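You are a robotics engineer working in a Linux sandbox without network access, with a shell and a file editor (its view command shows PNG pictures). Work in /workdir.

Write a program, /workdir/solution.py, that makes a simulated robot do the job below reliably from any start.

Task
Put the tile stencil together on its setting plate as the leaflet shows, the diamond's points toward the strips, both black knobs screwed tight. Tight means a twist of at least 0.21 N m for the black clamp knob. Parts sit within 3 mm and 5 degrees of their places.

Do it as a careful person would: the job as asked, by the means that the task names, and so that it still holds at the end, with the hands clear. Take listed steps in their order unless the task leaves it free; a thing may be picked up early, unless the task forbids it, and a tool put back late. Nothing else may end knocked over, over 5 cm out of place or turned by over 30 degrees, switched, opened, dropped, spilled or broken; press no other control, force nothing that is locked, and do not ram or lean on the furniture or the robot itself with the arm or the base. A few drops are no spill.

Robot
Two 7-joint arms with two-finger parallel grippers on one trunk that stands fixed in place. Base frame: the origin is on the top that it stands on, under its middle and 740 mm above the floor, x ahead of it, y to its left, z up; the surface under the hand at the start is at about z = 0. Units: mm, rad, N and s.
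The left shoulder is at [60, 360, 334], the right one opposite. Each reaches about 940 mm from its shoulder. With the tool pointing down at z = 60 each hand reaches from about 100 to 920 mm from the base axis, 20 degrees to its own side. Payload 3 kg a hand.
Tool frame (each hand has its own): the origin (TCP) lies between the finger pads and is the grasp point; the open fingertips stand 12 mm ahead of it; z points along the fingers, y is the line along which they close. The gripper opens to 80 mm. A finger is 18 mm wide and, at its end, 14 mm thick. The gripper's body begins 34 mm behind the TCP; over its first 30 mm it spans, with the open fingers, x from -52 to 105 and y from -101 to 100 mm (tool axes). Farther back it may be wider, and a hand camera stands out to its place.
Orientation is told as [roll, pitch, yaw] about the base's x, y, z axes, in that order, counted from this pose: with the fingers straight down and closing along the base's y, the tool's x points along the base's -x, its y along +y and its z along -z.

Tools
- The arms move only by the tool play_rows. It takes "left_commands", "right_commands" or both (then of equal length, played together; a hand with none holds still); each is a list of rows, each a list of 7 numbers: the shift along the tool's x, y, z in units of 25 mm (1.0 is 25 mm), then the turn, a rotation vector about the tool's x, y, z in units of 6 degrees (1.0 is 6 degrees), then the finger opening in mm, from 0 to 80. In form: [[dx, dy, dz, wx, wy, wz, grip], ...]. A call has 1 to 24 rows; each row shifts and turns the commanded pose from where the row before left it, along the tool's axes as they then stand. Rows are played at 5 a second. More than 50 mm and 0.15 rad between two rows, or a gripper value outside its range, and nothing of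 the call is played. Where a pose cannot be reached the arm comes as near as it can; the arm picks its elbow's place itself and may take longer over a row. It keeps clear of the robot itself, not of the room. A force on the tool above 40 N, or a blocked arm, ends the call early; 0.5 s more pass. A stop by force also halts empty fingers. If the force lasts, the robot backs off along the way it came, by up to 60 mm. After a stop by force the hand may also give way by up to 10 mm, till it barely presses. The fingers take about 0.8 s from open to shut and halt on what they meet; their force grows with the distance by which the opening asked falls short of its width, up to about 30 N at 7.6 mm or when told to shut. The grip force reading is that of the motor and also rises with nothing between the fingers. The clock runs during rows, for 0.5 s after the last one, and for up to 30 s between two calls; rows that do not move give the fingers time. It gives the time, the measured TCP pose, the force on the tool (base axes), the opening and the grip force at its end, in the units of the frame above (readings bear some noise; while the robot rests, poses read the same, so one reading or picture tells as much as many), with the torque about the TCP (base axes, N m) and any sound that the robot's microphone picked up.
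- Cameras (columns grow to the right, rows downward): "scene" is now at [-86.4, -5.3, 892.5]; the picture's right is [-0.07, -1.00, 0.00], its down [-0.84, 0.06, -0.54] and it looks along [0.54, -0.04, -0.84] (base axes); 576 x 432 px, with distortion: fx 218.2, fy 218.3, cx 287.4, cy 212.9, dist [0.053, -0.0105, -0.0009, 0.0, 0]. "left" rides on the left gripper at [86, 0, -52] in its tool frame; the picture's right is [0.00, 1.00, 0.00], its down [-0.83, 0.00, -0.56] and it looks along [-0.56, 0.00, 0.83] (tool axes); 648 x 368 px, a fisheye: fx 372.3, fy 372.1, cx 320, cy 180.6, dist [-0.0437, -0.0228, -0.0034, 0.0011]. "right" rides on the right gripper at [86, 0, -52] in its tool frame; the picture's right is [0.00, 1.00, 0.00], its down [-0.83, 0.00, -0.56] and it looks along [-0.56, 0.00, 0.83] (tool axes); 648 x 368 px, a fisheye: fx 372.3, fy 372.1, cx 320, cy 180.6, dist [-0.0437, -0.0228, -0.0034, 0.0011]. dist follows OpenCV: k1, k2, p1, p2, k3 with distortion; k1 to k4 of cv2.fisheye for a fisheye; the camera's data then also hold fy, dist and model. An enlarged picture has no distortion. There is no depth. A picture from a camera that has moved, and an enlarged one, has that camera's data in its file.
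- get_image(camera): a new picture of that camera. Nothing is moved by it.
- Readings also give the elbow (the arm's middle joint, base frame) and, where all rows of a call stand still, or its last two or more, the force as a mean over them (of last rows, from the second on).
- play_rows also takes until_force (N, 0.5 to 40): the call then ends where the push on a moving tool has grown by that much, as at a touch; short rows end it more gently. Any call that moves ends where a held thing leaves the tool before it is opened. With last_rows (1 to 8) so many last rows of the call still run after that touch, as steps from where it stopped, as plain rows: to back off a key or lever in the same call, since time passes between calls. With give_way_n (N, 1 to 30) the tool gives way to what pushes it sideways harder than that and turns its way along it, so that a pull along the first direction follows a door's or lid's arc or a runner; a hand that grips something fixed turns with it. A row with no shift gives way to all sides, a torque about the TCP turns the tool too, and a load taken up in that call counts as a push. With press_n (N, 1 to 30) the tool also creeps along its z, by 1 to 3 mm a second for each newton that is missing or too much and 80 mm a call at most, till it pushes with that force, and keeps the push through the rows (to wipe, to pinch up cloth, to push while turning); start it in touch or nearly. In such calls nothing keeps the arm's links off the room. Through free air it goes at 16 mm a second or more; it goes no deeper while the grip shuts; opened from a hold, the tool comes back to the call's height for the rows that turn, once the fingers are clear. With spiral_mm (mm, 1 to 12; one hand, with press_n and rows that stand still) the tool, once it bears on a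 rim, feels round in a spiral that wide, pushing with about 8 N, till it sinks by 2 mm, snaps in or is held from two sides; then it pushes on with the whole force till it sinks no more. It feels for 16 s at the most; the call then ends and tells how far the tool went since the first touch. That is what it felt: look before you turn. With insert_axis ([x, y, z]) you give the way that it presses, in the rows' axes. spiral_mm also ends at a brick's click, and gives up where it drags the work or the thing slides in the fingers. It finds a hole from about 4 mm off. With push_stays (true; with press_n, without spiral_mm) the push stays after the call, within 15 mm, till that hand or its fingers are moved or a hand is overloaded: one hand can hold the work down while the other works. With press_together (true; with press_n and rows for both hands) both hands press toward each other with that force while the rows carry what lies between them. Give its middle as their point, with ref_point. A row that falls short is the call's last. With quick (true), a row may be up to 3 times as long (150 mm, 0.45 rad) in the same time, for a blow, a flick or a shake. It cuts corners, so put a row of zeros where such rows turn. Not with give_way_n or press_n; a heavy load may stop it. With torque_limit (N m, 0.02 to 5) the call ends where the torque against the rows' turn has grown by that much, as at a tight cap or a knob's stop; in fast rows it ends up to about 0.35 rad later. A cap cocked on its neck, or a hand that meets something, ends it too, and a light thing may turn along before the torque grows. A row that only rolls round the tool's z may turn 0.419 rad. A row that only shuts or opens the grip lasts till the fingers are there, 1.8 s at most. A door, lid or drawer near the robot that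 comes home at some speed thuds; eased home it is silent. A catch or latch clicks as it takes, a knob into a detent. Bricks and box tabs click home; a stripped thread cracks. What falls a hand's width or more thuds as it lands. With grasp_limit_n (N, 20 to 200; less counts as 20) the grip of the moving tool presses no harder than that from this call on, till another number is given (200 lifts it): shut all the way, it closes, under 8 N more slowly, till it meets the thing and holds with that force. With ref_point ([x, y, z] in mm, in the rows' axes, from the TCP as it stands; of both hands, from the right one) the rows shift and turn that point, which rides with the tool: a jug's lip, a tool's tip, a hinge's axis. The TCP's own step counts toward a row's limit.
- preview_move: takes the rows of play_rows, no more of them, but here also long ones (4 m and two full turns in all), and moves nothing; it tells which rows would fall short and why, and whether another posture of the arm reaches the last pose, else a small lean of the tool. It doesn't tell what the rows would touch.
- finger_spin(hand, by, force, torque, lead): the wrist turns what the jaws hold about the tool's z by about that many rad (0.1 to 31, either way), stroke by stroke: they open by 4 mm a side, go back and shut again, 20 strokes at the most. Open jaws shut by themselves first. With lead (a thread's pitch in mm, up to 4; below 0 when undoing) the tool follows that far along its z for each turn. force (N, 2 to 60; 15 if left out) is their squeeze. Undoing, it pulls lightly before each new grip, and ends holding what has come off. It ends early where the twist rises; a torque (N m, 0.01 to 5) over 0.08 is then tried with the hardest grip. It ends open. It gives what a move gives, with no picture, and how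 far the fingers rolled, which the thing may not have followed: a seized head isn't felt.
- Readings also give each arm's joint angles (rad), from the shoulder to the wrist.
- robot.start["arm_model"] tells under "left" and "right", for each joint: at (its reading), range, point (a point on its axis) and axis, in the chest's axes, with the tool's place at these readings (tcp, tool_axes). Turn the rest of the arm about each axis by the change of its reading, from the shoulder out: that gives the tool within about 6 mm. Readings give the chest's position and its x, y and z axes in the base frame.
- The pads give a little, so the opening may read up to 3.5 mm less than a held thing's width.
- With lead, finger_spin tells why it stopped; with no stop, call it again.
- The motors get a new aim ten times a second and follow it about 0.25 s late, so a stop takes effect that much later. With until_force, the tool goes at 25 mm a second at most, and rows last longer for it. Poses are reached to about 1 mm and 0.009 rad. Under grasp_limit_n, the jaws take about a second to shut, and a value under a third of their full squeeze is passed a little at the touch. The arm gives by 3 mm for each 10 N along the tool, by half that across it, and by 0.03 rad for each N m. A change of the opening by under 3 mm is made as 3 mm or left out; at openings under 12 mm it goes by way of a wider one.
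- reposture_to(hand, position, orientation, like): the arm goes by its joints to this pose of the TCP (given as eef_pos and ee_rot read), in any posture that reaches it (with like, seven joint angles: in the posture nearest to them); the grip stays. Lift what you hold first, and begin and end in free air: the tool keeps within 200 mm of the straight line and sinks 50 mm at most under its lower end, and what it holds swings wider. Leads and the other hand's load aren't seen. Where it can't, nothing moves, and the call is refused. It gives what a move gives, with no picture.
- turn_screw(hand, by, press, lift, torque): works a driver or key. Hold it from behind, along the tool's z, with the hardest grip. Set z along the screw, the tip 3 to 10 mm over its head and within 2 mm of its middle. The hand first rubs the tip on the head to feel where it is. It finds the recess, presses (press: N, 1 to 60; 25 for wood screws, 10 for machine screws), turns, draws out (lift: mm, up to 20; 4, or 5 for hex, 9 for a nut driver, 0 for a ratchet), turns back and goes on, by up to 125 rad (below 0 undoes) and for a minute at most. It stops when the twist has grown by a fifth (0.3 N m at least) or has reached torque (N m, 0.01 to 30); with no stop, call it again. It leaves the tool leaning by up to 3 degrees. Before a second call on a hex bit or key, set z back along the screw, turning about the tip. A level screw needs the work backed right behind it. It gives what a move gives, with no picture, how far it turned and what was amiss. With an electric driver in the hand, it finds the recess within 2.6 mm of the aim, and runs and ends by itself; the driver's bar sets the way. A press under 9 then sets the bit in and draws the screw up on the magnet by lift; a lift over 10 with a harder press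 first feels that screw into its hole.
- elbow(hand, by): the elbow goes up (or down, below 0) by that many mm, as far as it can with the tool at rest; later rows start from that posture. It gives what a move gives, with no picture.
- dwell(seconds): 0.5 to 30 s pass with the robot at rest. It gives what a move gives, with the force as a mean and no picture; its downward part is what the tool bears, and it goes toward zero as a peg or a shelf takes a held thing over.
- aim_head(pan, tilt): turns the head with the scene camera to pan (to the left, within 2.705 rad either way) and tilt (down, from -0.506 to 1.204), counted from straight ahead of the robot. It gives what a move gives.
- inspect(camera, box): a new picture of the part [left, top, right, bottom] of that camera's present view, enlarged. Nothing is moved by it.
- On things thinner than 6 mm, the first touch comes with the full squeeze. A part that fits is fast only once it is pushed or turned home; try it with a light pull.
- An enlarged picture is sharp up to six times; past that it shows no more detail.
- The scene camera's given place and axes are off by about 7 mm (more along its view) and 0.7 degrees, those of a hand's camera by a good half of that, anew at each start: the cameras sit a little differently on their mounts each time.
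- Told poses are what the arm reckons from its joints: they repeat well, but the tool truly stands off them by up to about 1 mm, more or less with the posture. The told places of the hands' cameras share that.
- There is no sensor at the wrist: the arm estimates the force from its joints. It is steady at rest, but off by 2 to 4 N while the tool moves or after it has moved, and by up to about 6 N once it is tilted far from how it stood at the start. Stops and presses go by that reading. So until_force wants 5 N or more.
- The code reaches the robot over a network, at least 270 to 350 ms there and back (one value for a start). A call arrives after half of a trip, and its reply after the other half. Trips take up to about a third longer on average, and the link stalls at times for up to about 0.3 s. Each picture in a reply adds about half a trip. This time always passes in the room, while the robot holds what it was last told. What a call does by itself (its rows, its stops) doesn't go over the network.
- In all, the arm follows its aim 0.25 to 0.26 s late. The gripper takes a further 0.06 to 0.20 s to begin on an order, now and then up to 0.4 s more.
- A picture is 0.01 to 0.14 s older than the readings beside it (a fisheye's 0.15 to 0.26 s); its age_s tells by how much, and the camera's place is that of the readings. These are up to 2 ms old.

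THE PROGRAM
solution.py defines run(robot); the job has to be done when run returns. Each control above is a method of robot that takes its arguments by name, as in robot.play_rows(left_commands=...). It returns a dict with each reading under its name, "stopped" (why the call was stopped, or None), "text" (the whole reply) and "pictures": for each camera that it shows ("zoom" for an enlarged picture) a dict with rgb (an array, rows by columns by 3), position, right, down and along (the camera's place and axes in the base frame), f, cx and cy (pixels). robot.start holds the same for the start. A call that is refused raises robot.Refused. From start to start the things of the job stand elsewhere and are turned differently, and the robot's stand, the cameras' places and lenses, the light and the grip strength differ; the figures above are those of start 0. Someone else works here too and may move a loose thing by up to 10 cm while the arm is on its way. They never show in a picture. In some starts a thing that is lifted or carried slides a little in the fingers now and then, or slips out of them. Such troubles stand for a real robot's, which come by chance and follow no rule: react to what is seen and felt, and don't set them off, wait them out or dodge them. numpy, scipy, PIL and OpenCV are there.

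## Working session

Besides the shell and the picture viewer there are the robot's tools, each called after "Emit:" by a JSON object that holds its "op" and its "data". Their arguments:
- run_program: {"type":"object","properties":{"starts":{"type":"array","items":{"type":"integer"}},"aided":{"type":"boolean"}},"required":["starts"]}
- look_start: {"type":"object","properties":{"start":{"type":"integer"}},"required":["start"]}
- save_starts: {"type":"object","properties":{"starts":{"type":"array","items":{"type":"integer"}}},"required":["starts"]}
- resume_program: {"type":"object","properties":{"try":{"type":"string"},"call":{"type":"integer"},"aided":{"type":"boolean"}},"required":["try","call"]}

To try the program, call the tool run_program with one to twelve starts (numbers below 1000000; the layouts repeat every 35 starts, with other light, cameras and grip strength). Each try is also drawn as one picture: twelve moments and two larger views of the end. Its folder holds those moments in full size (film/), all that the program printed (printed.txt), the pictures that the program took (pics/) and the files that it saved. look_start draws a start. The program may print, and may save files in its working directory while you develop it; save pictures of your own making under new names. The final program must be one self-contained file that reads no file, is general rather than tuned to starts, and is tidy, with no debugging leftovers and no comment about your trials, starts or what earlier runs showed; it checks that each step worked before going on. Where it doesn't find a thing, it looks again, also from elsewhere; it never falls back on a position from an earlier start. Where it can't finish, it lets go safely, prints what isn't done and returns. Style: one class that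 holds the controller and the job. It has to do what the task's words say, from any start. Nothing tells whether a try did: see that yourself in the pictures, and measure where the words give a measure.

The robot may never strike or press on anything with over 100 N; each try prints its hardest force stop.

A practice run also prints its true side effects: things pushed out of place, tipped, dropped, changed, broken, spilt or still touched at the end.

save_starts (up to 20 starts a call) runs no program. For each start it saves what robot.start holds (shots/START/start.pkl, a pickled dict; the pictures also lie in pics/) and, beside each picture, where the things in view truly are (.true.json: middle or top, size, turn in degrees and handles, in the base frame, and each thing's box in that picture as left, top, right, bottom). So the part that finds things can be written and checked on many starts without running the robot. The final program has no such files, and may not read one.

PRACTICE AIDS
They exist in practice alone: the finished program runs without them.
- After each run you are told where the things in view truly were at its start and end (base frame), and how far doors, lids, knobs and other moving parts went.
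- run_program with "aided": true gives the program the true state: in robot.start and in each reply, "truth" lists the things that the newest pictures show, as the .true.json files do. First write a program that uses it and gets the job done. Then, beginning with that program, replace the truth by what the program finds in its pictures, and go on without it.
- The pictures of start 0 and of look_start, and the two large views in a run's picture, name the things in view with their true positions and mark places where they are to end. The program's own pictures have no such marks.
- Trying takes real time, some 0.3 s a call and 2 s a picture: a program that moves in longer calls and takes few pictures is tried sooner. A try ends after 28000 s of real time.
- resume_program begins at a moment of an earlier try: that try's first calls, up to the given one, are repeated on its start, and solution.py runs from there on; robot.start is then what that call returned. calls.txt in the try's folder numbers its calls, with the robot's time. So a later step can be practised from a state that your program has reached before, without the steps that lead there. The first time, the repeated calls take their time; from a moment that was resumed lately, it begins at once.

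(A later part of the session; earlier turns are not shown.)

```bash
cd /workdir; cat src/40_find.py src/50_hand.py
```

```text
# ---------------------------------------------------------------- finding things

def ramp(values, zero, one):
    return np.clip((values - zero) / (one - zero), 0, 1)


def colours_of(view):
    """How much each pixel looks like each material, from 0 to 1."""
    if view.colours is None:
        chroma = -np.diff(np.log(view.rgb + 4), axis=2)
        light = view.rgb.mean(2)
        spots = project(view, np.mgrid[100:520:6, -500:600:6, 6:7].reshape(3, -1).T)
        column, row = spots[in_picture(view, spots)].astype(int).T
        tint = chroma[row, column]
        wood = (np.abs(tint - 0.3) < 0.13).all(1) & (np.abs(tint[:, 0] - tint[:, 1]) < 0.1)
        cast, usual = 0, np.median(light)
        if wood.sum() > max(20, 0.1 * len(wood)):
            cast, usual = np.median(tint[wood], 0) - 0.3, np.median(light[row, column][wood])
        red, yellow = (chroma - cast).transpose(2, 0, 1)
        grey = ramp(yellow - red, 0.2, 0.11) * ramp(red, 0.22, 0.14)
        view.colours = {
            'brass': ramp(yellow, 0.41, 0.55) * ramp(red - 0.3 * yellow, 0.33, 0.26),
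            'copper': ramp(yellow, 0.25, 0.36) * ramp(red - 0.3 * yellow, 0.25, 0.33),
            'board': ramp(np.hypot(red - 0.29, yellow - 0.29), 0.22, 0.13),
            'black': np.maximum(grey * ramp(light, 1.6 * usual, 1.2 * usual),
                                ramp(light, 0.55 * usual, 0.35 * usual) * ramp(yellow, 0.5, 0.35)),
            'white': ramp(yellow - red, 0.2, 0.11) * ramp(red, 0.26, 0.19) * ramp(light, usual, 1.4 * usual)}
    return view.colours


def stances(kind, propped):
    """The ways in which a thing may lie, as rotations; a strip may be propped up at one end."""
    def ways(tilt, spins, span, step, pitch=0.0):
        return [turn(Z * np.radians(yaw)) @ turn(Y * pitch) @ turn(X * np.radians(tilt)) @ turn(Z * np.radians(spin))
                for yaw in np.arange(-span / 2, span / 2, step) for spin in spins]

    if kind == 'ring':
        return [np.eye(3)] + ways(22, [0], 360, 45) + ways(90, [0], 180, 15)
    if kind == 'diamond':
        return ways(0, [0], 90, 10) + ways(25, range(0, 90, 15), 360, 45) + ways(90, [0], 180, 10)
    if kind == 'knob':
        return [np.eye(3), turn(X * np.pi)] + [r for tilt in (25, 58, 90, 150) for r in ways(tilt, [0], 360, 30)]
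    if kind in ('board', 'leaflet'):
        return ways(0, [0], 40, 2)
    if kind == 'plate':
        return ways(0, [0], 90, 3)
    if propped and 'strip' in kind:
        return stances(kind, False) + [r for tilt in (0, 90, -90) for r in ways(tilt, [0], 360, 6, 0.2)]
    return ways(0, [0], 180, 3) + ([] if kind == 'frame' else ways(90, [0], 360, 3))


def silhouette(triangles, eye, level, corner, pixel, shape):
    """The shadow that triangles throw from the eye onto a level grid."""
    facing = np.cross(triangles[:, 1] - triangles[:, 0], triangles[:, 2] - triangles[:, 0])
    rays = triangles[((eye - triangles[:, 0]) * facing).sum(1) > 0] - eye
    spots = eye[:2] + rays[..., :2] * (level - eye[2]) / np.minimum(rays[..., 2:], -1)
    image = np.zeros(shape, np.uint8)
    for triangle in np.clip((spots - corner) / pixel * 16, -1e6, 1e6).astype(np.int32):
        cv2.fillConvexPoly(image, triangle, 1, shift=4)
    return image


def colour_match(view, model, place, others):
    """How well the visible surface of a model has its colours, and how much of it is visible."""
    points = apply(place, model.skin)
    facing = (unit(view.eye - points) * (model.skin_normal @ place[:3, :3].T)).sum(1)
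    chosen = thinned(np.flatnonzero(facing > 0), 400)
    whole = facing[chosen].sum()
    chosen = chosen[in_picture(view, project(view, points[chosen]))]
    own = apply(place, model.triangles)
    chosen = chosen[~hidden(view.eye, points[chosen], np.concatenate([own, *others, *view.blockers]))]
    total = 0.0
    for colour in set(model.skin_colour[chosen]):
        part = chosen[model.skin_colour[chosen] == colour]
        total += sample(colours_of(view)[colour], project(view, points[part])[None])[0] @ facing[part]
    return total / (facing[chosen].sum() + 1e-6), facing[chosen].sum() / whole


def measure(model, place, view, others, reach, sigma, enough=0.25):
    """A coarse and a fine fit, scored by edges and colour, and by whether enough of the model is in sight."""
    result = fit(model, place, [view], others, reach, sigma)
    result = fit(model, result.pose, [view], others, reach / 2, sigma, place)
    result.colour, result.share = colour_match(view, model, result.pose, others)
    result.score = result.met * min(1.0, 1.25 * result.colour) * min(1.0, result.share / enough)
    return result


def new_thing(kind, place):
    return Record(kind=kind, model=MODELS[kind], pose=place, seat=None, tight=False)


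def centre_of(thing):
    return apply(thing.pose, thing.model.centre)


def obstacles(things):
    """The triangles of those things that can hide a part."""
    return [apply(thing.pose, thing.model.triangles) for thing in things if thing.kind != 'board']


def load_gap(model, place, things):
    """How far a part at this pose stays from things other than the board."""
    centre = apply(place, model.centre)
    clouds = [apply(t.pose, t.model.cloud) for t in things
              if t.kind != 'board' and norm(centre_of(t) - centre) < t.model.radius + model.radius + 50]
    if not clouds:
        return 50.0
    tree = cKDTree(np.concatenate(clouds), balanced_tree=False)
    return min(50.0, tree.query(apply(place, thinned(model.cloud, 200)), distance_upper_bound=50)[0].min())


def propose(kind, view, known, middle, span, floors):
    """Rough poses of a kind of thing that cover patches of its colour, the best first."""
    model = MODELS[kind]
    paint = np.max([image for name, image in colours_of(view).items() if np.mean(model.skin_colour == name) > 0.15], 0)
    pixel, level = np.clip(model.radius / 45, 0.8, 4.0), floors[0] + model.centre[2]
    half = int((1.2 * model.radius + 20) / pixel)
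    reach = np.broadcast_to(span, 2) + half * pixel
    corner = middle[:2] - reach
    grid = np.meshgrid(*(np.arange(low, low + 2 * size, pixel) for low, size in zip(corner, reach)))
    pixels = project(view, np.dstack([*grid, np.full_like(grid[0], level)]))
    field = (1.5 * sample(paint, pixels) - 0.5) * in_picture(view, pixels)
    cover = obstacles(t for t in known if t.kind != 'plate') + view.blockers
    if cover:
        taken = silhouette(np.concatenate(cover), view.eye, level, corner, pixel, field.shape)
        field *= 1 - cv2.dilate(taken, np.ones((3, 3)))
    patches = cv2.morphologyEx((field > 0.25).astype(np.uint8), cv2.MORPH_CLOSE, np.ones((7, 7)))
    field = np.pad(field.astype(np.float32), half)
    proposals = []
    for left, top, width, height, area in cv2.connectedComponentsWithStats(patches)[2][1:]:
        if np.hypot(width, height) * pixel < 0.8 * model.radius or area < 60:
            continue
        spot = corner + pixel * np.array([left + width / 2, top + height / 2])
        window = field[top:top + height + 2 * half, left:left + width + 2 * half]
        for rotation, floor in itertools.product(stances(kind, len(floors) > 1), floors):
            centre = rotation @ model.centre
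            z = floor + centre[2] - (model.corners @ rotation[2]).min()
            ratio = (view.eye[2] - z) / (view.eye[2] - level)
            place = pose(view.eye + ratio * (np.r_[spot, level] - view.eye) - centre, rotation)
            inside = silhouette(apply(place, model.triangles), view.eye, level, spot - half * pixel, pixel,
                                (2 * half + 1,) * 2)
            band = cv2.dilate(inside, np.ones((7, 7))) - inside
            template = inside / np.float32(inside.sum() + 1) - 0.6 * band / np.float32(band.sum() + 1)
            _, best, _, at = cv2.minMaxLoc(cv2.matchTemplate(window, template.astype(np.float32), cv2.TM_CCORR))
            place[:2, 3] += ratio * (corner + pixel * (np.array([left, top]) + at) - spot)
            if best > 0.2 and (np.abs(apply(place, model.centre) - middle)[:2] < span).all():
                proposals.append((best, place))
    proposals = sorted(proposals, key=lambda p: -p[0])[:50]
    return [place for _, place in sorted(proposals, key=lambda p: -p[0] - colour_match(view, model, p[1], [])[0])]


def leeway(kind, place):
    """How far a thing may stand off a rough pose. An upright strip is taken to be plumb."""
    if kind in ('board', 'leaflet', 'plate'):
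        return 20, 20, 8, 0.01, 0.01, 0.5
    if 'strip' in kind and abs(place[2, 2]) > 0.955 and abs(place[2, 0]) < 0.1:
        return covariance(place, (20, 20, 5, 0.003, 0.02, 0.5))
    return 20, 20, 8, 0.3, 0.3, 0.5


def matches(kind, view, known, middle, span, floors=(6.0,), guesses=()):
    """The matches of a kind of thing within span of a place that no known thing accounts for, the best first."""
    model, others = MODELS[kind], obstacles(known)
    results = [Record(pose=None, score=0.0, share=0.0)]
    for rank, place in enumerate([*guesses, *propose(kind, view, known, np.array(middle, float), span, floors)[:10]]):
        result = measure(model, place, view, others, np.clip(model.radius / 18, 3, 8), leeway(kind, place))
        tilt = tilt_of(result.pose)
        result.score *= 1 + 0.08 * (tilt < 0.07) + 0.1 * (tilt < 0.7) + 0.05 * (rank < len(guesses))
        centre = apply(result.pose, model.centre)
        if all(t.kind != kind or norm(centre_of(t) - centre) > 15 for t in known):
            results.append(result)
    return sorted(results, key=lambda result: -result.score)


def find(*arguments, **options):
    return matches(*arguments, **options)[0]


def measure_twice(model, places, views, others):
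    """The pose that fits two views best, starting from rough ones that are tipped in several ways."""
    best = Record(pose=None, score=0.0)
    tips = [np.zeros(3), *(side * tip for side in (1, -1) for tip in (0.25 * Y, 0.35 * X, 0.8 * X, 1.3 * X))]
    for place, tip in itertools.product(places, tips):
        place = nudged(place, np.r_[0, 0, 0, turn(Z * yaw_of(place)) @ tip], apply(place, model.centre))
        for reach in (10, 4):
            place = fit(model, place, views, others, reach, (15, 15, 15, 0.3, 0.3, 0.3)).pose
        score = np.mean([measure(model, place, view, others, 2, (1, 1, 1, 0.01, 0.01, 0.01)).score for view in views])
        if score > best.score:
            best = Record(pose=place, score=score)
    return best


# ---------------------------------------------------------------- the robot

HANDS = ('left', 'right')
CAMERA = pose((86.4, 0, -52), Rotation.from_matrix([[0, -0.827, -0.562], [1, 0, 0], [0, -0.562, 0.827]]).as_matrix())
PARKED = np.array([-2.35, -0.22, 0, 0.85, 0, 2.0, 0])
FOLDED = np.array([-0.9, -0.7, 0, 1.6, 0, 1.7, 0.1])   # on the way there, close over the arm's own base
READY = np.array([0.2, -0.45, 0, 2.4, 0, 1.19, 0.2])
HAND_BODY = [((-21, 21), (-101, 101), (-110, -34)), ((-52, -21), (-17, 17), (-82, -44)),
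             ((70, 92), (-15, 15), (-82, -47)), ((30, 106), (-15, 15), (-95, -60)),
             ((-46, 46), (-46, 46), (-230, -100))]
CUBE = np.array(list(itertools.product((0, 1), repeat=3)))


def finger_boxes(opening):
    boxes = []
    for side in (-1, 1):
        for half, inner, outer, zs in ((9, 0, 14, (-6, 12)), (10, 4, 21, (-15, -6)), (10.5, 10, 26, (-34, -15))):
            boxes.append(((-half, half), sorted(side * (opening / 2 + np.array([inner, outer]))), zs))
    return boxes


def hand_boxes(opening):
    return np.array(HAND_BODY + finger_boxes(opening), float)


def box_corners(boxes):
    return (boxes[:, None, :, 0] + CUBE * (boxes[:, None, :, 1] - boxes[:, None, :, 0])).reshape(-1, 3)


def finger_triangles(tool, opening):
    faces = np.array([face for box in finger_boxes(opening) for face in block(*box)])
    return apply(tool, np.r_[faces[:, :3], faces[:, [0, 2, 3]]])


def box_distance(points, boxes):
    """From the nearest of the points to the nearest of the boxes; below zero inside."""
    middle, half = (np.float32(side).T[..., None] for side in (boxes.mean(2), np.ptp(boxes, axis=2) / 2))
    beyond = np.abs(np.ascontiguousarray(points.T, np.float32)[:, None] - middle) - half
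    deepest = beyond.max(0).min()
    return deepest if deepest < 0 else np.sqrt((np.maximum(beyond, 0) ** 2).sum(0).min())


def tool_at(place, yaw=0.0, lean=0.0):
    """A tool pose that points down; a lean above zero lifts the camera's side."""
    return pose(place, turn(Z * yaw) @ turn(Y * lean) @ TOOL_DOWN)


def aimed(arm, spot, yaw, lean, distance):
    """The tool pose whose camera looks at a spot. Its yaw counts from the arm's heading."""
    heading = np.angle(complex(*(spot[:2] - arm.points[0, :2])))
    tool = tool_at((0, 0, 0), heading + yaw * arm.axes[0, 2], lean)
    tool[:3, 3] = spot - apply(tool @ CAMERA, Z * distance)
    return tool


def most_varied(tools, count):
    """A few of the poses that differ as much as possible, in their given order."""
    chosen = []
    for _ in tools[:count]:
        gaps = [min((np.dot(apart(tool, tools[i]), (0.005, 1)) for i in chosen), default=0) for tool in tools]
        chosen.append(np.argmax(gaps))
    return [tools[i] for i in sorted(chosen)]


def backed(tool, distance):
    return tool @ pose(-Z * distance)


def stops_along(start, path, stride, swing=0.14):
    """The poses of a path from its start on, with more of them put in to keep the steps short."""
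    stops = [start]
    for goal in path:
        distance, angle = apart(start, goal)
        count = int(max(1, np.ceil(distance / stride), np.ceil(angle / swing)))
        stops += [blend(start, goal, (i + 1) / count) for i in range(count)]
        start = goal
    return stops


def rows_through(stops, grip):
    steps = [inv(a) @ b for a, b in zip(stops, stops[1:])]
    return [[*(step[:3, 3] / 25).tolist(), *(turn_of(step) / np.radians(6)).tolist(), float(grip)] for step in steps]


def forward(arm, joints):
    """The tool's pose, the joints' axes and a point on each axis."""
    chain, axes, points = np.eye(4), [], []
    for axis, point, angle in zip(arm.axes, arm.points, joints - arm.zero):
        axes.append(chain[:3, :3] @ axis)
        points.append(chain[:3, :3] @ point + chain[:3, 3])
        rotation = turn(axis * angle)
        chain = chain @ pose(point - rotation @ point, rotation)
    return chain @ arm.tool, np.array(axes), np.array(points)


def solve(arm, goal, joints):
    """Joint angles near the given ones that reach a pose with the elbow up, or None."""
    low, high = arm.limits.T + np.array([[1], [-1]]) * (0.1, 0.1, 0.1, 0.025, 0.1, 0.06, 0.12)
    for attempt in range(25):
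        tool, axes, points = forward(arm, joints)
        miss = np.r_[(goal[:3, 3] - tool[:3, 3]) / 300, cv2.Rodrigues(goal[:3, :3] @ tool[:3, :3].T)[0].ravel()]
        if attempt > 1 and np.abs(miss).max() < 2e-3:
            return joints
        jacobian = np.r_[np.cross(axes, tool[:3, 3] - points).T / 300, axes.T]
        drift = -joints * (0, 0, 0.4, 0, 0, 0, 0) * (attempt < 5)
        step = drift + jacobian.T @ np.linalg.solve(jacobian @ jacobian.T + 5e-4 * np.eye(6), miss - jacobian @ drift)
        joints = np.clip(joints + step * min(1, 0.5 / (np.abs(step).max() + 1e-9)), low, high)
    return None


def posture(arm, goal):
    """Joint angles that reach a pose, found without regard to where the arm is now, or None."""
    heading = np.angle(complex(*(goal[:2, 3] - 200 * goal[:2, 2] - arm.points[0, :2])))
    seed = np.array([heading * arm.axes[0, 2], 0.2, 0, 2.1, 0, 0.85, 0])
    tool, axes, _ = forward(arm, seed)
    change = tool[:3, :3].T @ goal[:3, :3]
    roll = np.arctan2(change[1, 0] - change[0, 1], change[0, 0] + change[1, 1]) * np.sign(axes[6] @ tool[:3, 2])
    middle = arm.limits[6].mean()
    seed[6] = (roll - middle + np.pi) % (2 * np.pi) - np.pi + middle
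    return solve(arm, goal, np.clip(seed, *arm.limits.T))


# ---------------------------------------------------------------- how the parts are held and where they go

def seats(xy, z, yaws):
    return [[flat(x, y, z, yaw) for yaw in np.radians(yaws)] for x, y in xy]


TABLE = (380, 50, 0), (310, 570)   # the middle and the half-size of the part of the table that is searched
WRIST_ROOM = 670.0                 # the wrist goes no farther ahead or aside than this, for the walls
STRADDLE = 18.0                    # the fingers open this much wider than a part
RUN_UP = 45.0                      # the hand comes this far along its own axis to a grasp
FINGERTIP = 12.0
EMPTY = 1.2                        # shut fingers that read less than this hold nothing
STEEP = 2.2                        # the least angle between the tool's z and the vertical at a grasp
TWIST = 0.35                       # N m on a knob, well over the 0.21 that counts as tight
ROUND = range(0, 360, 15)
FRAME_HOLDS = [((0, y, 16), (0, 0, 0), 0) for y in (-73, 73)]
STRIP_HOLDS = [((0, 0, 14), (-4, 0, 7.5), 0)] + [((x, 0, 18.5), (0, 0, 7.5), 1.5) for x in (50, -50)]
RING_HOLDS = [((0, 0, 17.5), (0, 0, 7.5), 0), ((0, 0, 11), (0, 0, 3), 2)]
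DIAMOND_HOLDS = RING_HOLDS + [((0, 0, 13), (0, 0, 16), 3), ((0, 0, 16), (-12, 0, 12), 4), ((0, 0, 16), (12, 0, 12), 4)]
KNOB_HOLDS = [((0, 0, 13.5), (0, 0, 6), 0), ((0, 0, 15), (0, 0, 8.5), 1), ((0, 0, 10.5), (0, 0, 7), 1.5),
              ((0, 0, 12), (5, 0, 8), 2), ((0, 0, 12), (-5, 0, 8), 2)]
CELL_RESTS = {0: 0, 15: 1, 30: 2.5, 90: 8}

# The leaflet's steps, in order.
# width: across the pads. yaws: the turns of the hand, in degrees, in which the part can be held.
# holds: a point of the part, the point between the pads that goes there, and a cost.
# rests: the tilts, in degrees, at which it may be put down, and their costs.
# seats: for each part of the kind, its equivalent poses on the plate or in the frame.
# entry: its height over the seat at the first touch. release: the greatest height at which it may be let go.
# slack: how far short of the height of release it may stop when it has found its seat.
PARTS = {
    'frame': Record(width=4, yaws=(0, 180), holds=FRAME_HOLDS, rests={0: 0},
                    seats=seats([(0, 0)], PLATE_TOP, range(0, 360, 90)), entry=8, release=0, slack=4.5),
    'brass strip': Record(width=3, yaws=(0, 180), holds=STRIP_HOLDS, rests={0: 0},
                          seats=seats([(0, STRIP_AT), (0, -STRIP_AT)], 0, (0, 180)),
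                          entry=HEIGHT, release=7, slack=5),
    'copper strip': Record(width=3, yaws=(0, 180), holds=STRIP_HOLDS, rests={0: 0},
                           seats=seats([(STRIP_AT, 0), (-STRIP_AT, 0)], 0, (90, 270)),
                           entry=HEIGHT, release=4, slack=4),
    'ring': Record(width=44, yaws=ROUND, holds=RING_HOLDS, rests=CELL_RESTS,
                   seats=seats(itertools.product((CELL_AT, -CELL_AT), repeat=2), 0, ROUND),
                   entry=HEIGHT, release=17, slack=3),
    'diamond': Record(width=31, yaws=range(0, 360, 90), holds=DIAMOND_HOLDS, rests=CELL_RESTS,
                      seats=seats([(0, 0)], 0, range(45, 360, 90)), entry=HEIGHT, release=17, slack=3),
    'handle': Record(width=28, yaws=range(0, 360, 30), holds=[((0, 0, 35), (0, 0, 3), 0)], rests={0: 0, 15: 1, 90: 8},
                     seats=seats([(0, 0)], HEIGHT, (0, 180)), entry=STUD_TOP - HEIGHT, release=0, slack=6),
    'knob': Record(width=27.5, yaws=ROUND, holds=KNOB_HOLDS, rests={0: 0, 15: 1, 90: 8, 105: 9, 180: 16},
                   seats=seats([(STUD_AT, 0), (-STUD_AT, 0)], HEIGHT + BAR, ROUND),
                   entry=STUD_TOP - HEIGHT - BAR, release=0, slack=10)}


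def proper_grasps(thing):
    """The ways to hold a part by the faces meant for it: the tool's pose in the part's axes, and a cost."""
    part = PARTS[thing.kind]
    leans = np.arange(-172.5, 181, 7.5) if len(part.rests) > 1 else np.arange(-45, 46, 7.5)
    for (spot, pad, cost), yaw, lean in itertools.product(part.holds, np.radians(part.yaws), leans):
        cost += min(abs(lean), 45) / 30 + 2 * (lean % 15 > 0) + (abs(np.cos(yaw)) if thing.kind == 'handle' else 0)
        yield tool_at(spot, yaw, np.radians(lean)) @ pose(-np.array(pad)), cost


def makeshift_grasps(thing):
    """Other ways to pick a part up: a strip by pinching it low down, a small part however it lies."""
    if 'strip' in thing.kind:
        foot = centre_of(thing) - Z * (np.abs(thing.pose[2, 1:3]) @ (1.5, HEIGHT / 2))
        leans = np.arange(-0.75, 0.8, 0.125)
        for x, rise, yaw, lean in itertools.product(np.linspace(-66, 66, 13), (1.2, -2, 4), (0, np.pi), leans):
            corner = tool_at(foot + x * thing.pose[:3, 0] + Z * rise, yaw_of(thing.pose) + yaw, lean)
            cost = abs(lean) * (8 + abs(x) / 4) + abs(abs(x) - 50) / 8 + 2 * (x * np.cos(yaw) > 0) + 2 * rise
            if foot[2] + rise < centre_of(thing)[2] + 0.5:
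                yield inv(thing.pose) @ corner @ pose((9 * np.sign(lean), 0, -FINGERTIP)), cost
    elif thing.model.radius < 30:
        leans = np.radians((0, 15, 25, 32, 38, 45, 51))
        for rise, aside, yaw, lean in itertools.product((2, 5, 8), (0, -6, 6), np.radians(ROUND), {*leans, *-leans}):
            tool = tool_at(centre_of(thing) + Z * rise, yaw, lean) @ pose((aside, 0, -8))
            yield inv(thing.pose) @ tool, rise / 3 + abs(aside) / 2


def width_in(kind, grasp):
    """The width of a part between the pads."""
    if kind in ('frame', 'handle'):
        return PARTS[kind].width
    return np.ptp(MODELS[kind].corners @ grasp[:3, 1])


def by_edges(kind, grasp):
    return 'strip' in kind and abs(grasp[1, 1]) < 0.99


def can_seat(kind, grasp):
    """A knob has to lie on the tool's axis to be turned. The end of a strip has to be in the camera's sight."""
    if kind == 'knob':
        return grasp[2, 2] < -0.998 and norm(grasp[:2, 3]) < 1.8
    if 'strip' in kind:
        return abs(grasp[0, 3]) < 18 and grasp[2, 2] < 0 and not by_edges(kind, grasp)
    return abs(grasp[2, 1]) < 0.15 and width_in(kind, grasp) < PARTS[kind].width + 4


def lookouts(arm, thing, tool=None):
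    """Poses from which a hand sees a part, first those near the tool's pose. A strip has to be seen from its side."""
    centre, upright_strip = centre_of(thing), 'strip' in thing.kind and abs(thing.pose[2, 2]) > 0.88
    poses = []
    if tool is not None and upright_strip:
        poses = [tool @ pose(apply(inv(tool), centre) - (-35, side, 125)) for side in (70, -70)]
    elif tool is not None:
        poses = [backed(tool, 75)]
    for lean, yaw in itertools.product((0, -0.3, 0.5), (0, 0.8, -0.8, 1.6, -1.6, -2.4, 3.1)):
        poses.append(aimed(arm, centre, yaw, lean, 170 + thing.model.radius / 2))
    for lookout in poses:
        sight = unit(apply(inv(thing.pose) @ lookout, CAMERA[:3, 3]) - thing.model.centre)
        if not upright_strip or abs(sight[1]) > 0.3:
            yield lookout


def canonical(kind, place):
    """Of the poses that look alike, the one that is nearest to upright and has a level y axis."""
    if kind in ('ring', 'diamond') and place[2, 2] < 0:
        place = place @ OVERTURNED
    if kind in ('ring', 'knob'):
        place = place @ flat(0, 0, 0, np.arctan2(place[2, 1], place[2, 0]))
    if 'strip' in kind and tilt_of(place) < 0.3:
        place = place @ pose(rotation=turn(-X * np.arcsin(place[2, 1])))
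    return place


def corner_misses(model, place, home):
    """How far the corners of a part stand from where they are at home, in the axes of home."""
    return apply(inv(home) @ place, model.corners) - model.corners
```

```bash
cd /workdir; cat src/60_ctrl.py
```

```text
class StencilJob:
    """Controls the arms and cameras, and does the job.

    A step that goes wrong raises a RuntimeError; the hands are then freed, and it is tried again after a fresh look.
    """

    def __init__(self, robot):
        self.robot = robot
        self.state = robot.start
        self.arms = {}
        for hand in HANDS:
            model, chest = robot.start['arm_model'][hand], np.array(robot.start['chest position'])
            self.arms[hand] = Record(
                axes=unit(np.array(model['axis'])), points=model['point'] + chest, zero=np.array(model['at']),
                limits=np.array(model['range']), tool=pose(model['tcp'] + chest, np.array(model['tool_axes']).T),
                at=self.told_pose(hand), grip=80.0, parked=False,    # as last commanded
                mount=np.eye(4),                                     # corrects the told pose of the hand's camera
                load=None, hold=None, first_hold=None)               # the held part and its pose in the tool's axes
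        self.things = []             # all that is known to be on the table
        self.tried = []              # the grasps so far, so that the next try differs
        self.fallen = None           # a part that has just left the fingers
        self.scene_fix = np.eye(4)   # corrects the told pose of the scene camera

    # ------------------------------------------------------------ the world as it is known

    def thing(self, kind):
        return next((t for t in self.things if t.kind == kind), None)

    def base_for(self, kind):
        return self.thing('plate' if kind == 'frame' else 'frame')

    def loose(self, kind):
        return [t for t in self.resting() if t.kind == kind and t.seat is None]

    def on_plate(self, thing):
        return np.abs(apply(inv(self.thing('plate').pose), centre_of(thing))[:2]).max() < 105

    def open_seats(self, kind):
        return [seat for seat in PARTS[kind].seats if not any(t.seat is seat for t in self.things)]

    def homes(self, kind):
        """The poses of a kind of part in its open seats."""
        base = self.base_for(kind)
        return [base.pose @ seat[0] for seat in self.open_seats(kind) if base]

    def is_missing(self, kind):
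        return len(self.loose(kind)) < len(self.open_seats(kind))

    def forget(self, thing):
        self.things = [t for t in self.things if t is not thing]

    def resting(self, *apart_from):
        """The things that are in no hand."""
        excluded = [*apart_from, *(arm.load for arm in self.arms.values())]
        return [t for t in self.things if not any(t is other for other in excluded)]

    def over_ground(self, points):
        """The heights of points over the board, or over the table beside it."""
        board = self.thing('board')
        if board is None:
            return points[..., 2]
        inside = (np.abs(apply(inv(board.pose), points)[..., :2]) < board.model.corners.max(0)[:2]).all(-1)
        return points[..., 2] - BOARD_TOP * inside

    def gaps(self, tool, opening, things, run_up=0.0):
        """How far the hand stays from the ground and from things, when it comes along its own axis."""
        boxes = hand_boxes(opening)
        boxes[:, 2, 0] -= run_up
        corners = apply(tool, box_corners(boxes))
        low, high = corners.min(0) - 16, corners.max(0) + 16
        clouds = [np.full((1, 3), 1e4)]
        for thing in things:
            centre = centre_of(thing)
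            if norm(centre - np.clip(centre, low, high)) < thing.model.radius:
                cloud = thing.model.edge if thing.kind == 'board' else thing.model.cloud
                cloud = cloud[cloud @ thing.pose[2, :3] > low[2] - thing.pose[2, 3]]
                clouds.append(apply(inv(tool) @ thing.pose, cloud))
        return min(16.0, self.over_ground(corners).min()), min(16.0, box_distance(np.concatenate(clouds), boxes))

    def trunk_gap(self, tool):
        """How much room the hand has toward the arms' bases, the head's pole and the walls."""
        heights = np.arange(0, 400, 10.0)
        posts = [(*arm.points[0, :2], 105) for arm in self.arms.values()] + [(0, 0, 50)]
        gaps = [box_distance(apply(inv(tool), np.outer(heights, Z) + (x, y, 0)), np.array(HAND_BODY)) - radius
                for x, y, radius in posts]
        return min(WRIST_ROOM - np.abs(backed(tool, 300)[:2, 3]).max(), *gaps)

    # ------------------------------------------------------------ moving

    def told_pose(self, hand):
        rotation = Rotation.from_euler('xyz', self.state[hand + '_ee_rot']).as_matrix()
        return pose(self.state[hand + '_eef_pos'], rotation @ TOOL_DOWN)

    def joints(self, hand):
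        return np.array(self.state[hand + '_joint angles'])

    def play(self, hand, path, stride=40.0, rest=0, **options):
        """Moves the tool through the poses of a path; tells whether it got to the end."""
        arm = self.arms[hand]
        stops = stops_along(arm.at, path, stride)
        stops += stops[-1:] * rest
        for first in range(0, len(stops) - 1, 24):
            batch = stops[first:first + 25]
            self.state = self.robot.play_rows(**{hand + '_commands': rows_through(batch, arm.grip)}, **options)
            distance, angle = apart(self.told_pose(hand), batch[-1])
            if self.state['stopped'] or distance > 6 or angle > 0.06:
                arm.at = self.told_pose(hand)
                return False
            arm.at = batch[-1]
        return True

    def move(self, hand, path, **options):
        if not self.play(hand, path, **options):
            raise RuntimeError(f"the {hand} arm did not get through: {self.state['stopped']}")

    def feel(self, hand, goal, force=8.0):
        """Moves slowly and stops at a touch; returns how far short of the goal the tool is then."""
        self.play(hand, [goal], stride=4.0, until_force=force)
        return apart(self.told_pose(hand), goal)[0]

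    def set_grip(self, hand, opening):
        self.arms[hand].grip = opening
        self.play(hand, [], rest=3)
        return self.state[hand + '_opening']

    def in_reach(self, hand, path):
        stops = [self.arms[hand].at, *thinned(np.array(path[:-3] or path[:1]), 20), *path[-3:]]
        reply = self.robot.preview_move(**{hand + '_commands': rows_through(stops, self.arms[hand].grip)})
        return not any('short' in key for key in reply)

    def reposture(self, hand, joints):
        """Takes the arm to a posture by way of the folded one, in which it keeps off the walls."""
        for step in (FOLDED, joints) if np.abs(joints - self.joints(hand)).max() > 0.5 else ():
            goal = forward(self.arms[hand], step)[0]
            angles = Rotation.from_matrix(goal[:3, :3] @ TOOL_DOWN).as_euler('xyz')
            self.state = self.robot.reposture_to(hand=hand, position=goal[:3, 3].tolist(),
                                                 orientation=angles.tolist(), like=step.tolist())
            self.arms[hand].at, self.arms[hand].parked = self.told_pose(hand), True
            if self.state['stopped']:
                raise RuntimeError(f"the {hand} arm did not get through: {self.state['stopped']}")

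    def route(self, hand, goal):
        """A path to the goal that takes the hand and its load over everything, or None."""
        arm, things = self.arms[hand], self.resting()

        def is_free(tool):
            if min(self.gaps(tool, arm.grip, things)) < 14:
                return False
            return not arm.load or load_gap(arm.load.model, tool @ arm.hold, things) > 12

        def lifted(tool, rise):
            """Near its base the arm can only lift the tool by taking it outward too."""
            outward = unit((tool[:3, 3] - arm.points[0]) * (1, 1, 0))
            tools = [pose(rise * (Z + share * outward)) @ tool for share in (0, 0.5, 1)]
            return next((tool for tool in tools if posture(arm, tool) is not None), tools[0])

        for height in (0, 70, 90, 110, 140, 180, 240, 320):
            ends = [lifted(tool, max(0, height - tool[2, 3])) for tool in (arm.at, goal)]
            if not all(map(is_free, ends)):
                continue
            first, last = solve(arm, ends[0], self.joints(hand)), posture(arm, ends[1])
            if first is None or last is None:
                continue
            arc = [forward(arm, joints)[0] for joints in np.linspace(first, last, 25)]
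            count = int(np.ceil(sum(np.max(np.divide(apart(a, b), (36, 0.125))) for a, b in zip(arc, arc[1:]))))
            arc = [forward(arm, joints)[0] for joints in np.linspace(first, last, count + 1)[1:-1]]
            chord = np.linspace(ends[0][:3, 3], ends[1][:3, 3], count + 1)[1:-1]
            for pull in (0, 0.5, 1):
                path = [pose((spot - tool[:3, 3]) * (pull, pull, 1)) @ tool for tool, spot in zip(arc, chord)]
                if all(is_free(tool) and self.trunk_gap(tool) > 0 for tool in path):
                    if not pull or all(posture(arm, tool) is not None for tool in path):
                        return ends[:int(height > arm.at[2, 3])] + path + ends[1:1 + int(height > goal[2, 3])] + [goal]
        return None

    def travel(self, hand, goal, onward=()):
        """Takes the tool to a goal from which it can go onward; tells whether there was a way."""
        if self.trunk_gap(goal) < 0 or posture(self.arms[hand], goal) is None:
            return False
        self.wake(hand)
        path = self.route(hand, goal)
        if path is None or not self.in_reach(hand, path + list(onward)):
            return False
        self.move(hand, path, rest=2)
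        if abs(np.prod(np.sin(self.joints(hand)[1:3]))) > 0.3:
            self.state = self.robot.elbow(hand=hand, by=200)
        return True

    def park(self, hand):
        """Swings an arm out of the way and out of the scene camera's sight."""
        arm = self.arms[hand]
        if not arm.parked:
            path = self.route(hand, forward(arm, READY)[0])
            if path is None or not self.in_reach(hand, path):
                path = [raised(arm.at, max(0, 330 - arm.at[2, 3]))]
            self.move(hand, path)
        self.reposture(hand, PARKED)

    def wake(self, hand):
        """Makes this the arm that works, with the other one parked."""
        for other in HANDS:
            if other != hand and not self.arms[other].load:
                self.park(other)
        if self.arms[hand].parked:
            self.reposture(hand, READY)
            self.arms[hand].parked = False

    # ------------------------------------------------------------ looking

    def look(self, hand):
        """A view from a hand's camera. Its told place is steadier than the tool's own reading."""
        arm = self.arms[hand]
        picture = self.robot.get_image(camera=hand)['pictures'][hand]
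        told = camera_of(picture)
        tool = told @ inv(CAMERA)
        view = make_view(picture, told @ arm.mount, [finger_triangles(tool, self.state[hand + '_opening'])])
        view.hand, view.tool = hand, tool
        arm.at = blend(arm.at, tool, 0.7)
        return view

    def settled(self, kind, place, eye, limit):
        """Slides a pose along the line of sight, by limit at most, until it rests on the ground."""
        ray = eye - apply(place, MODELS[kind].centre)
        shifts = np.outer(np.arange(-limit, limit, 0.25), ray / ray[2])
        heights = self.over_ground(apply(place, thinned(MODELS[kind].edge, 300)) + shifts[:, None])
        first = np.argmax(np.quantile(heights, 0.02, axis=1) > -0.1)
        return canonical(kind, pose(shifts[first] * (first > 0)) @ place)

    def scene_views(self):
        """The scene camera's whole picture, and a finer one of the table in front of the robot."""
        for hand in HANDS:
            self.park(hand)
        self.state = self.robot.aim_head(pan=0.03, tilt=1.08)
        picture = self.robot.get_image(camera='scene')['pictures']['scene']
        whole = make_view(picture, self.scene_fix @ camera_of(picture))
        tiles = []
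        for y in (430, 60, -310):
            spots = project(whole, np.array([(x, y + dy, 0) for x in (70, 690) for dy in (-170, 170)]))
            box = np.clip([spots.min(0), spots.max(0)], 0, whole.size).round().astype(int).ravel().tolist()
            tiles.append(self.robot.inspect(camera='scene', box=box)['pictures']['zoom'])
        return whole, make_view(stitched(tiles), whole.camera)

    def find_bench(self):
        """Finds the board, the plate and the leaflet, sets the cameras right by them, and finds the parts."""
        self.scene_fix = np.eye(4)
        whole, fine = self.scene_views()
        board = find('board', fine, [], *TABLE, floors=(0.0,))
        plate = find('plate', fine, [], *TABLE, floors=(BOARD_TOP,))
        if min(board.score, plate.score) < 0.4:
            raise RuntimeError('the board and the setting plate were not found')
        seen = fit(MODELS['board'], board.pose, [fine], [], 3, (10, 10, 15, 0.03, 0.03, 0.05)).pose
        levelled = flat(*seen[:2, 3], 0, yaw_of(seen)) @ inv(seen)
        self.things = [new_thing('board', levelled @ seen)]
        self.things.append(new_thing('plate', self.settled('plate', levelled @ plate.pose, fine.eye, 30)))
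        leaflet = find('leaflet', whole, [], (620, 50, 0), (200, 500), floors=(0.0,))
        if leaflet.score > 0.4:
            self.things.append(new_thing('leaflet', levelled @ leaflet.pose))
        rough = self.thing('plate').pose
        for hand in HANDS:
            self.calibrate(hand)
        exact = self.thing('plate').pose
        if not alike(rough, exact, 30, 0.08):
            raise RuntimeError('the setting plate has been moved')
        shift = flat(*exact[:2, 3], 0, yaw_of(exact)) @ inv(flat(*rough[:2, 3], 0, yaw_of(rough)))
        for thing in self.resting(self.thing('plate')):
            thing.pose = shift @ thing.pose
        self.scene_fix = shift @ levelled
        fine.camera = self.scene_fix @ fine.camera
        fine.eye = fine.camera[:3, 3]
        self.take_stock(fine)
        self.things += [new_thing('holder', t.pose) for t in self.things if 'strip' in t.kind and tilt_of(t.pose) < 0.5]

    def calibrate(self, hand):
        """Finds how a hand's camera sits on its mount, from several views of the plate."""
        arm, plate = self.arms[hand], self.thing('plate')
        tools = [aimed(arm, centre_of(plate), yaw, lean, distance) for yaw in np.arange(1.8, -2.5, -0.6)
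                 for lean, distance in ((-0.5, 260), (-0.3, 290), (0, 220), (0.15, 190), (0.35, 240))]
        tools = [tool for tool in tools if self.tool_cost(hand, tool, arm.grip, self.things) < 2.5]
        sights = []
        for tool in most_varied(tools, 7) + tools:
            if len(sights) < 7 and self.travel(hand, tool):
                view = self.look(hand)
                found = find('plate', view, [], centre_of(plate), 130, floors=(BOARD_TOP,))
                if found.score > 0.4:
                    seen = fit(plate.model, found.pose, [view], [], 1.5, (8, 8, 8, 0.03, 0.03, 0.03)).pose
                    quarters = np.round((yaw_of(plate.pose) - yaw_of(seen)) / (np.pi / 2))
                    sights.append((view.tool @ CAMERA, inv(view.camera) @ seen @ flat(0, 0, 0, quarters * np.pi / 2)))
        if len(sights) < 4:
            raise RuntimeError(f'the {hand} camera did not see the setting plate')

        def misses(unknowns):
            mount, place = pose(unknowns[:3], turn(unknowns[3:6])), flat(*unknowns[6:8], BOARD_TOP, unknowns[8])
            return np.concatenate([offset(place, camera @ mount @ seen, Z * 6) * (1, 1, 1, 80, 80, 120)
                                   for camera, seen in sights] + [unknowns[:3] / 20])

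        start = np.r_[np.zeros(6), plate.pose[:2, 3], yaw_of(plate.pose)]
        best = least_squares(misses, start, loss='soft_l1', f_scale=0.5, x_scale='jac').x
        if np.abs(misses(best)).max() > 6:
            raise RuntimeError(f'the views of the {hand} camera do not agree')
        arm.mount = pose(best[:3], turn(best[3:6]))
        plate.pose = flat(*best[6:8], BOARD_TOP, best[8])

    def shift_assembly(self, base, place):
        """Gives the plate or the frame a new pose, and moves the parts that it holds along with it."""
        change = place @ inv(base.pose)
        for thing in self.things:
            if thing is base or thing.seat:
                thing.pose = change @ thing.pose

    def refind_plate(self, view):
        """Looks whether the plate has been moved."""
        plate, fits = self.thing('plate'), []
        roughs = [propose(kind, view, [], centre_of(plate), 200, (BOARD_TOP,))[:10] for kind in ('plate', 'frame')]
        for rough in itertools.chain([plate.pose], *roughs):
            rough = rough @ flat(0, 0, 0, np.round(yaw_of(inv(rough) @ plate.pose) / (np.pi / 2)) * np.pi / 2)
            cover = [apply(rough @ inv(plate.pose), part) for part in obstacles(t for t in self.things if t.seat)]
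            fits.append(measure(plate.model, rough, view, cover, 8, leeway('plate', rough)))
        found = max(fits, key=lambda found: found.score)
        place = flat(*self.settled('plate', found.pose, view.eye, 30)[:2, 3], BOARD_TOP, yaw_of(found.pose))
        if found.score > 0.4 and not alike(plate.pose, place, 5, 0.04):
            self.shift_assembly(plate, place)

    def take_stock(self, view):
        """Finds all loose parts afresh in a view of the whole table."""
        self.things, self.fallen = [t for t in self.things if t.seat or t.kind not in PARTS], None
        for kind in sorted(PARTS, key=lambda kind: -MODELS[kind].radius):
            for _ in self.open_seats(kind):
                found = find(kind, view, self.things, *TABLE)
                if found.score < 0.4:
                    break
                self.things.append(new_thing(kind, self.settled(kind, found.pose, view.eye, 30)))

    def survey(self):
        view = self.scene_views()[1]
        self.refind_plate(view)
        self.take_stock(view)

    def sightings(self, thing, view, span):
        homes = [home for home in self.homes(thing.kind) if norm(home[:2, 3] - thing.pose[:2, 3]) < span]
        known = self.resting(thing)
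        found = matches(thing.kind, view, known, centre_of(thing), span, (6.0, 35.0), [thing.pose, *homes])
        if 'strip' in thing.kind and found[0].score:
            place = found[0].pose @ OVERTURNED
            turned = measure(thing.model, place, view, obstacles(known), 4, leeway(thing.kind, place))
            turned.score = 0.98 * found[0].score * turned.met / found[0].met
            found.insert(int(turned.score < found[0].score), turned)
        return found

    def observe(self, thing, view):
        """Measures a part afresh if a view happens to show it well."""
        found = self.sightings(thing, view, 15)[0]
        if found.score > 0.5 and found.share > 0.3:
            thing.pose = self.settled(thing.kind, found.pose, view.eye, 2.5)

    def locate(self, thing, view):
        """Measures a loose part from close by, and from a second side too if it is seen badly or lies askew."""
        found = self.sightings(thing, view, 25)
        if found[0].score < 0.55:
            found = self.sightings(thing, view, 130)
        best = found[0]
        if best.score > 0.25:
            thing.pose = best.pose
            grounded = abs(self.over_ground(apply(thing.pose, thing.model.edge)).min()) < 3
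            if best.score < 0.55 or best.share < 0.3 or not grounded or self.on_plate(thing):
                second = self.view_of(thing, earlier=view)
                places = [f.pose for f in found[:2] + self.sightings(thing, second, 60)[:2] if f.score]
                best = measure_twice(thing.model, places, [view, second], obstacles(self.resting(thing)))
        if best.score < 0.38:
            self.forget(thing)
            raise RuntimeError(f'the {thing.kind} is not where it was')
        thing.pose = self.settled(thing.kind, best.pose, view.eye, 2.5)

    def hands_for(self, spot):
        """The hands, the one that is awake or else nearer to a spot first."""
        return sorted(HANDS, key=lambda hand: (self.arms[hand].parked, norm(self.arms[hand].points[0, :2] - spot[:2])))

    def view_of(self, thing, hand=None, tool=None, earlier=None):
        """A close view of a part, best by a hand that is to hold it at the given pose, or unlike an earlier view."""
        centre = centre_of(thing)
        hands = [hand] * bool(hand) + self.hands_for(centre)
        for likeness, hand in itertools.product((0.8, 0.93, 1.1) if earlier else (1.1,), hands):
            self.arms[hand].grip = 80.0
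            for lookout in lookouts(self.arms[hand], thing, tool):
                sight = unit(apply(lookout, CAMERA[:3, 3]) - centre)
                if (not earlier or sight @ unit(earlier.eye - centre) < likeness) and self.travel(hand, lookout):
                    return self.look(hand)
        raise RuntimeError(f'found no way to look at the {thing.kind}')

    def gaze(self, spot):
        """A wide view of a place from one of the hands' cameras, or None."""
        for hand in self.hands_for(spot):
            self.arms[hand].grip = 80.0
            for lean, yaw in itertools.product((0, -0.3), (0, 1.0, -1.0)):
                if self.travel(hand, aimed(self.arms[hand], spot, yaw, lean, 260)):
                    return self.look(hand)
        return None

    def search(self, kind):
        """Looks for a missing part with the scene camera, then with the hands from place to place."""
        self.survey()
        spots = [(x, y, 0) for y in (50, 270, 490, -170, -390) for x in (350, 170, 530)]
        for spot in [centre_of(self.thing('plate')), *np.array(spots)]:
            if not self.is_missing(kind):
                return
            view = self.gaze(spot)
            found = view and find(kind, view, self.things, spot, 160, (6.0, 35.0), self.homes(kind))
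            if found and found.score > 0.38:
                self.things.append(new_thing(kind, self.settled(kind, found.pose, view.eye, 5)))
        if not self.loose(kind):
            raise RuntimeError(f'found no {kind}')
```

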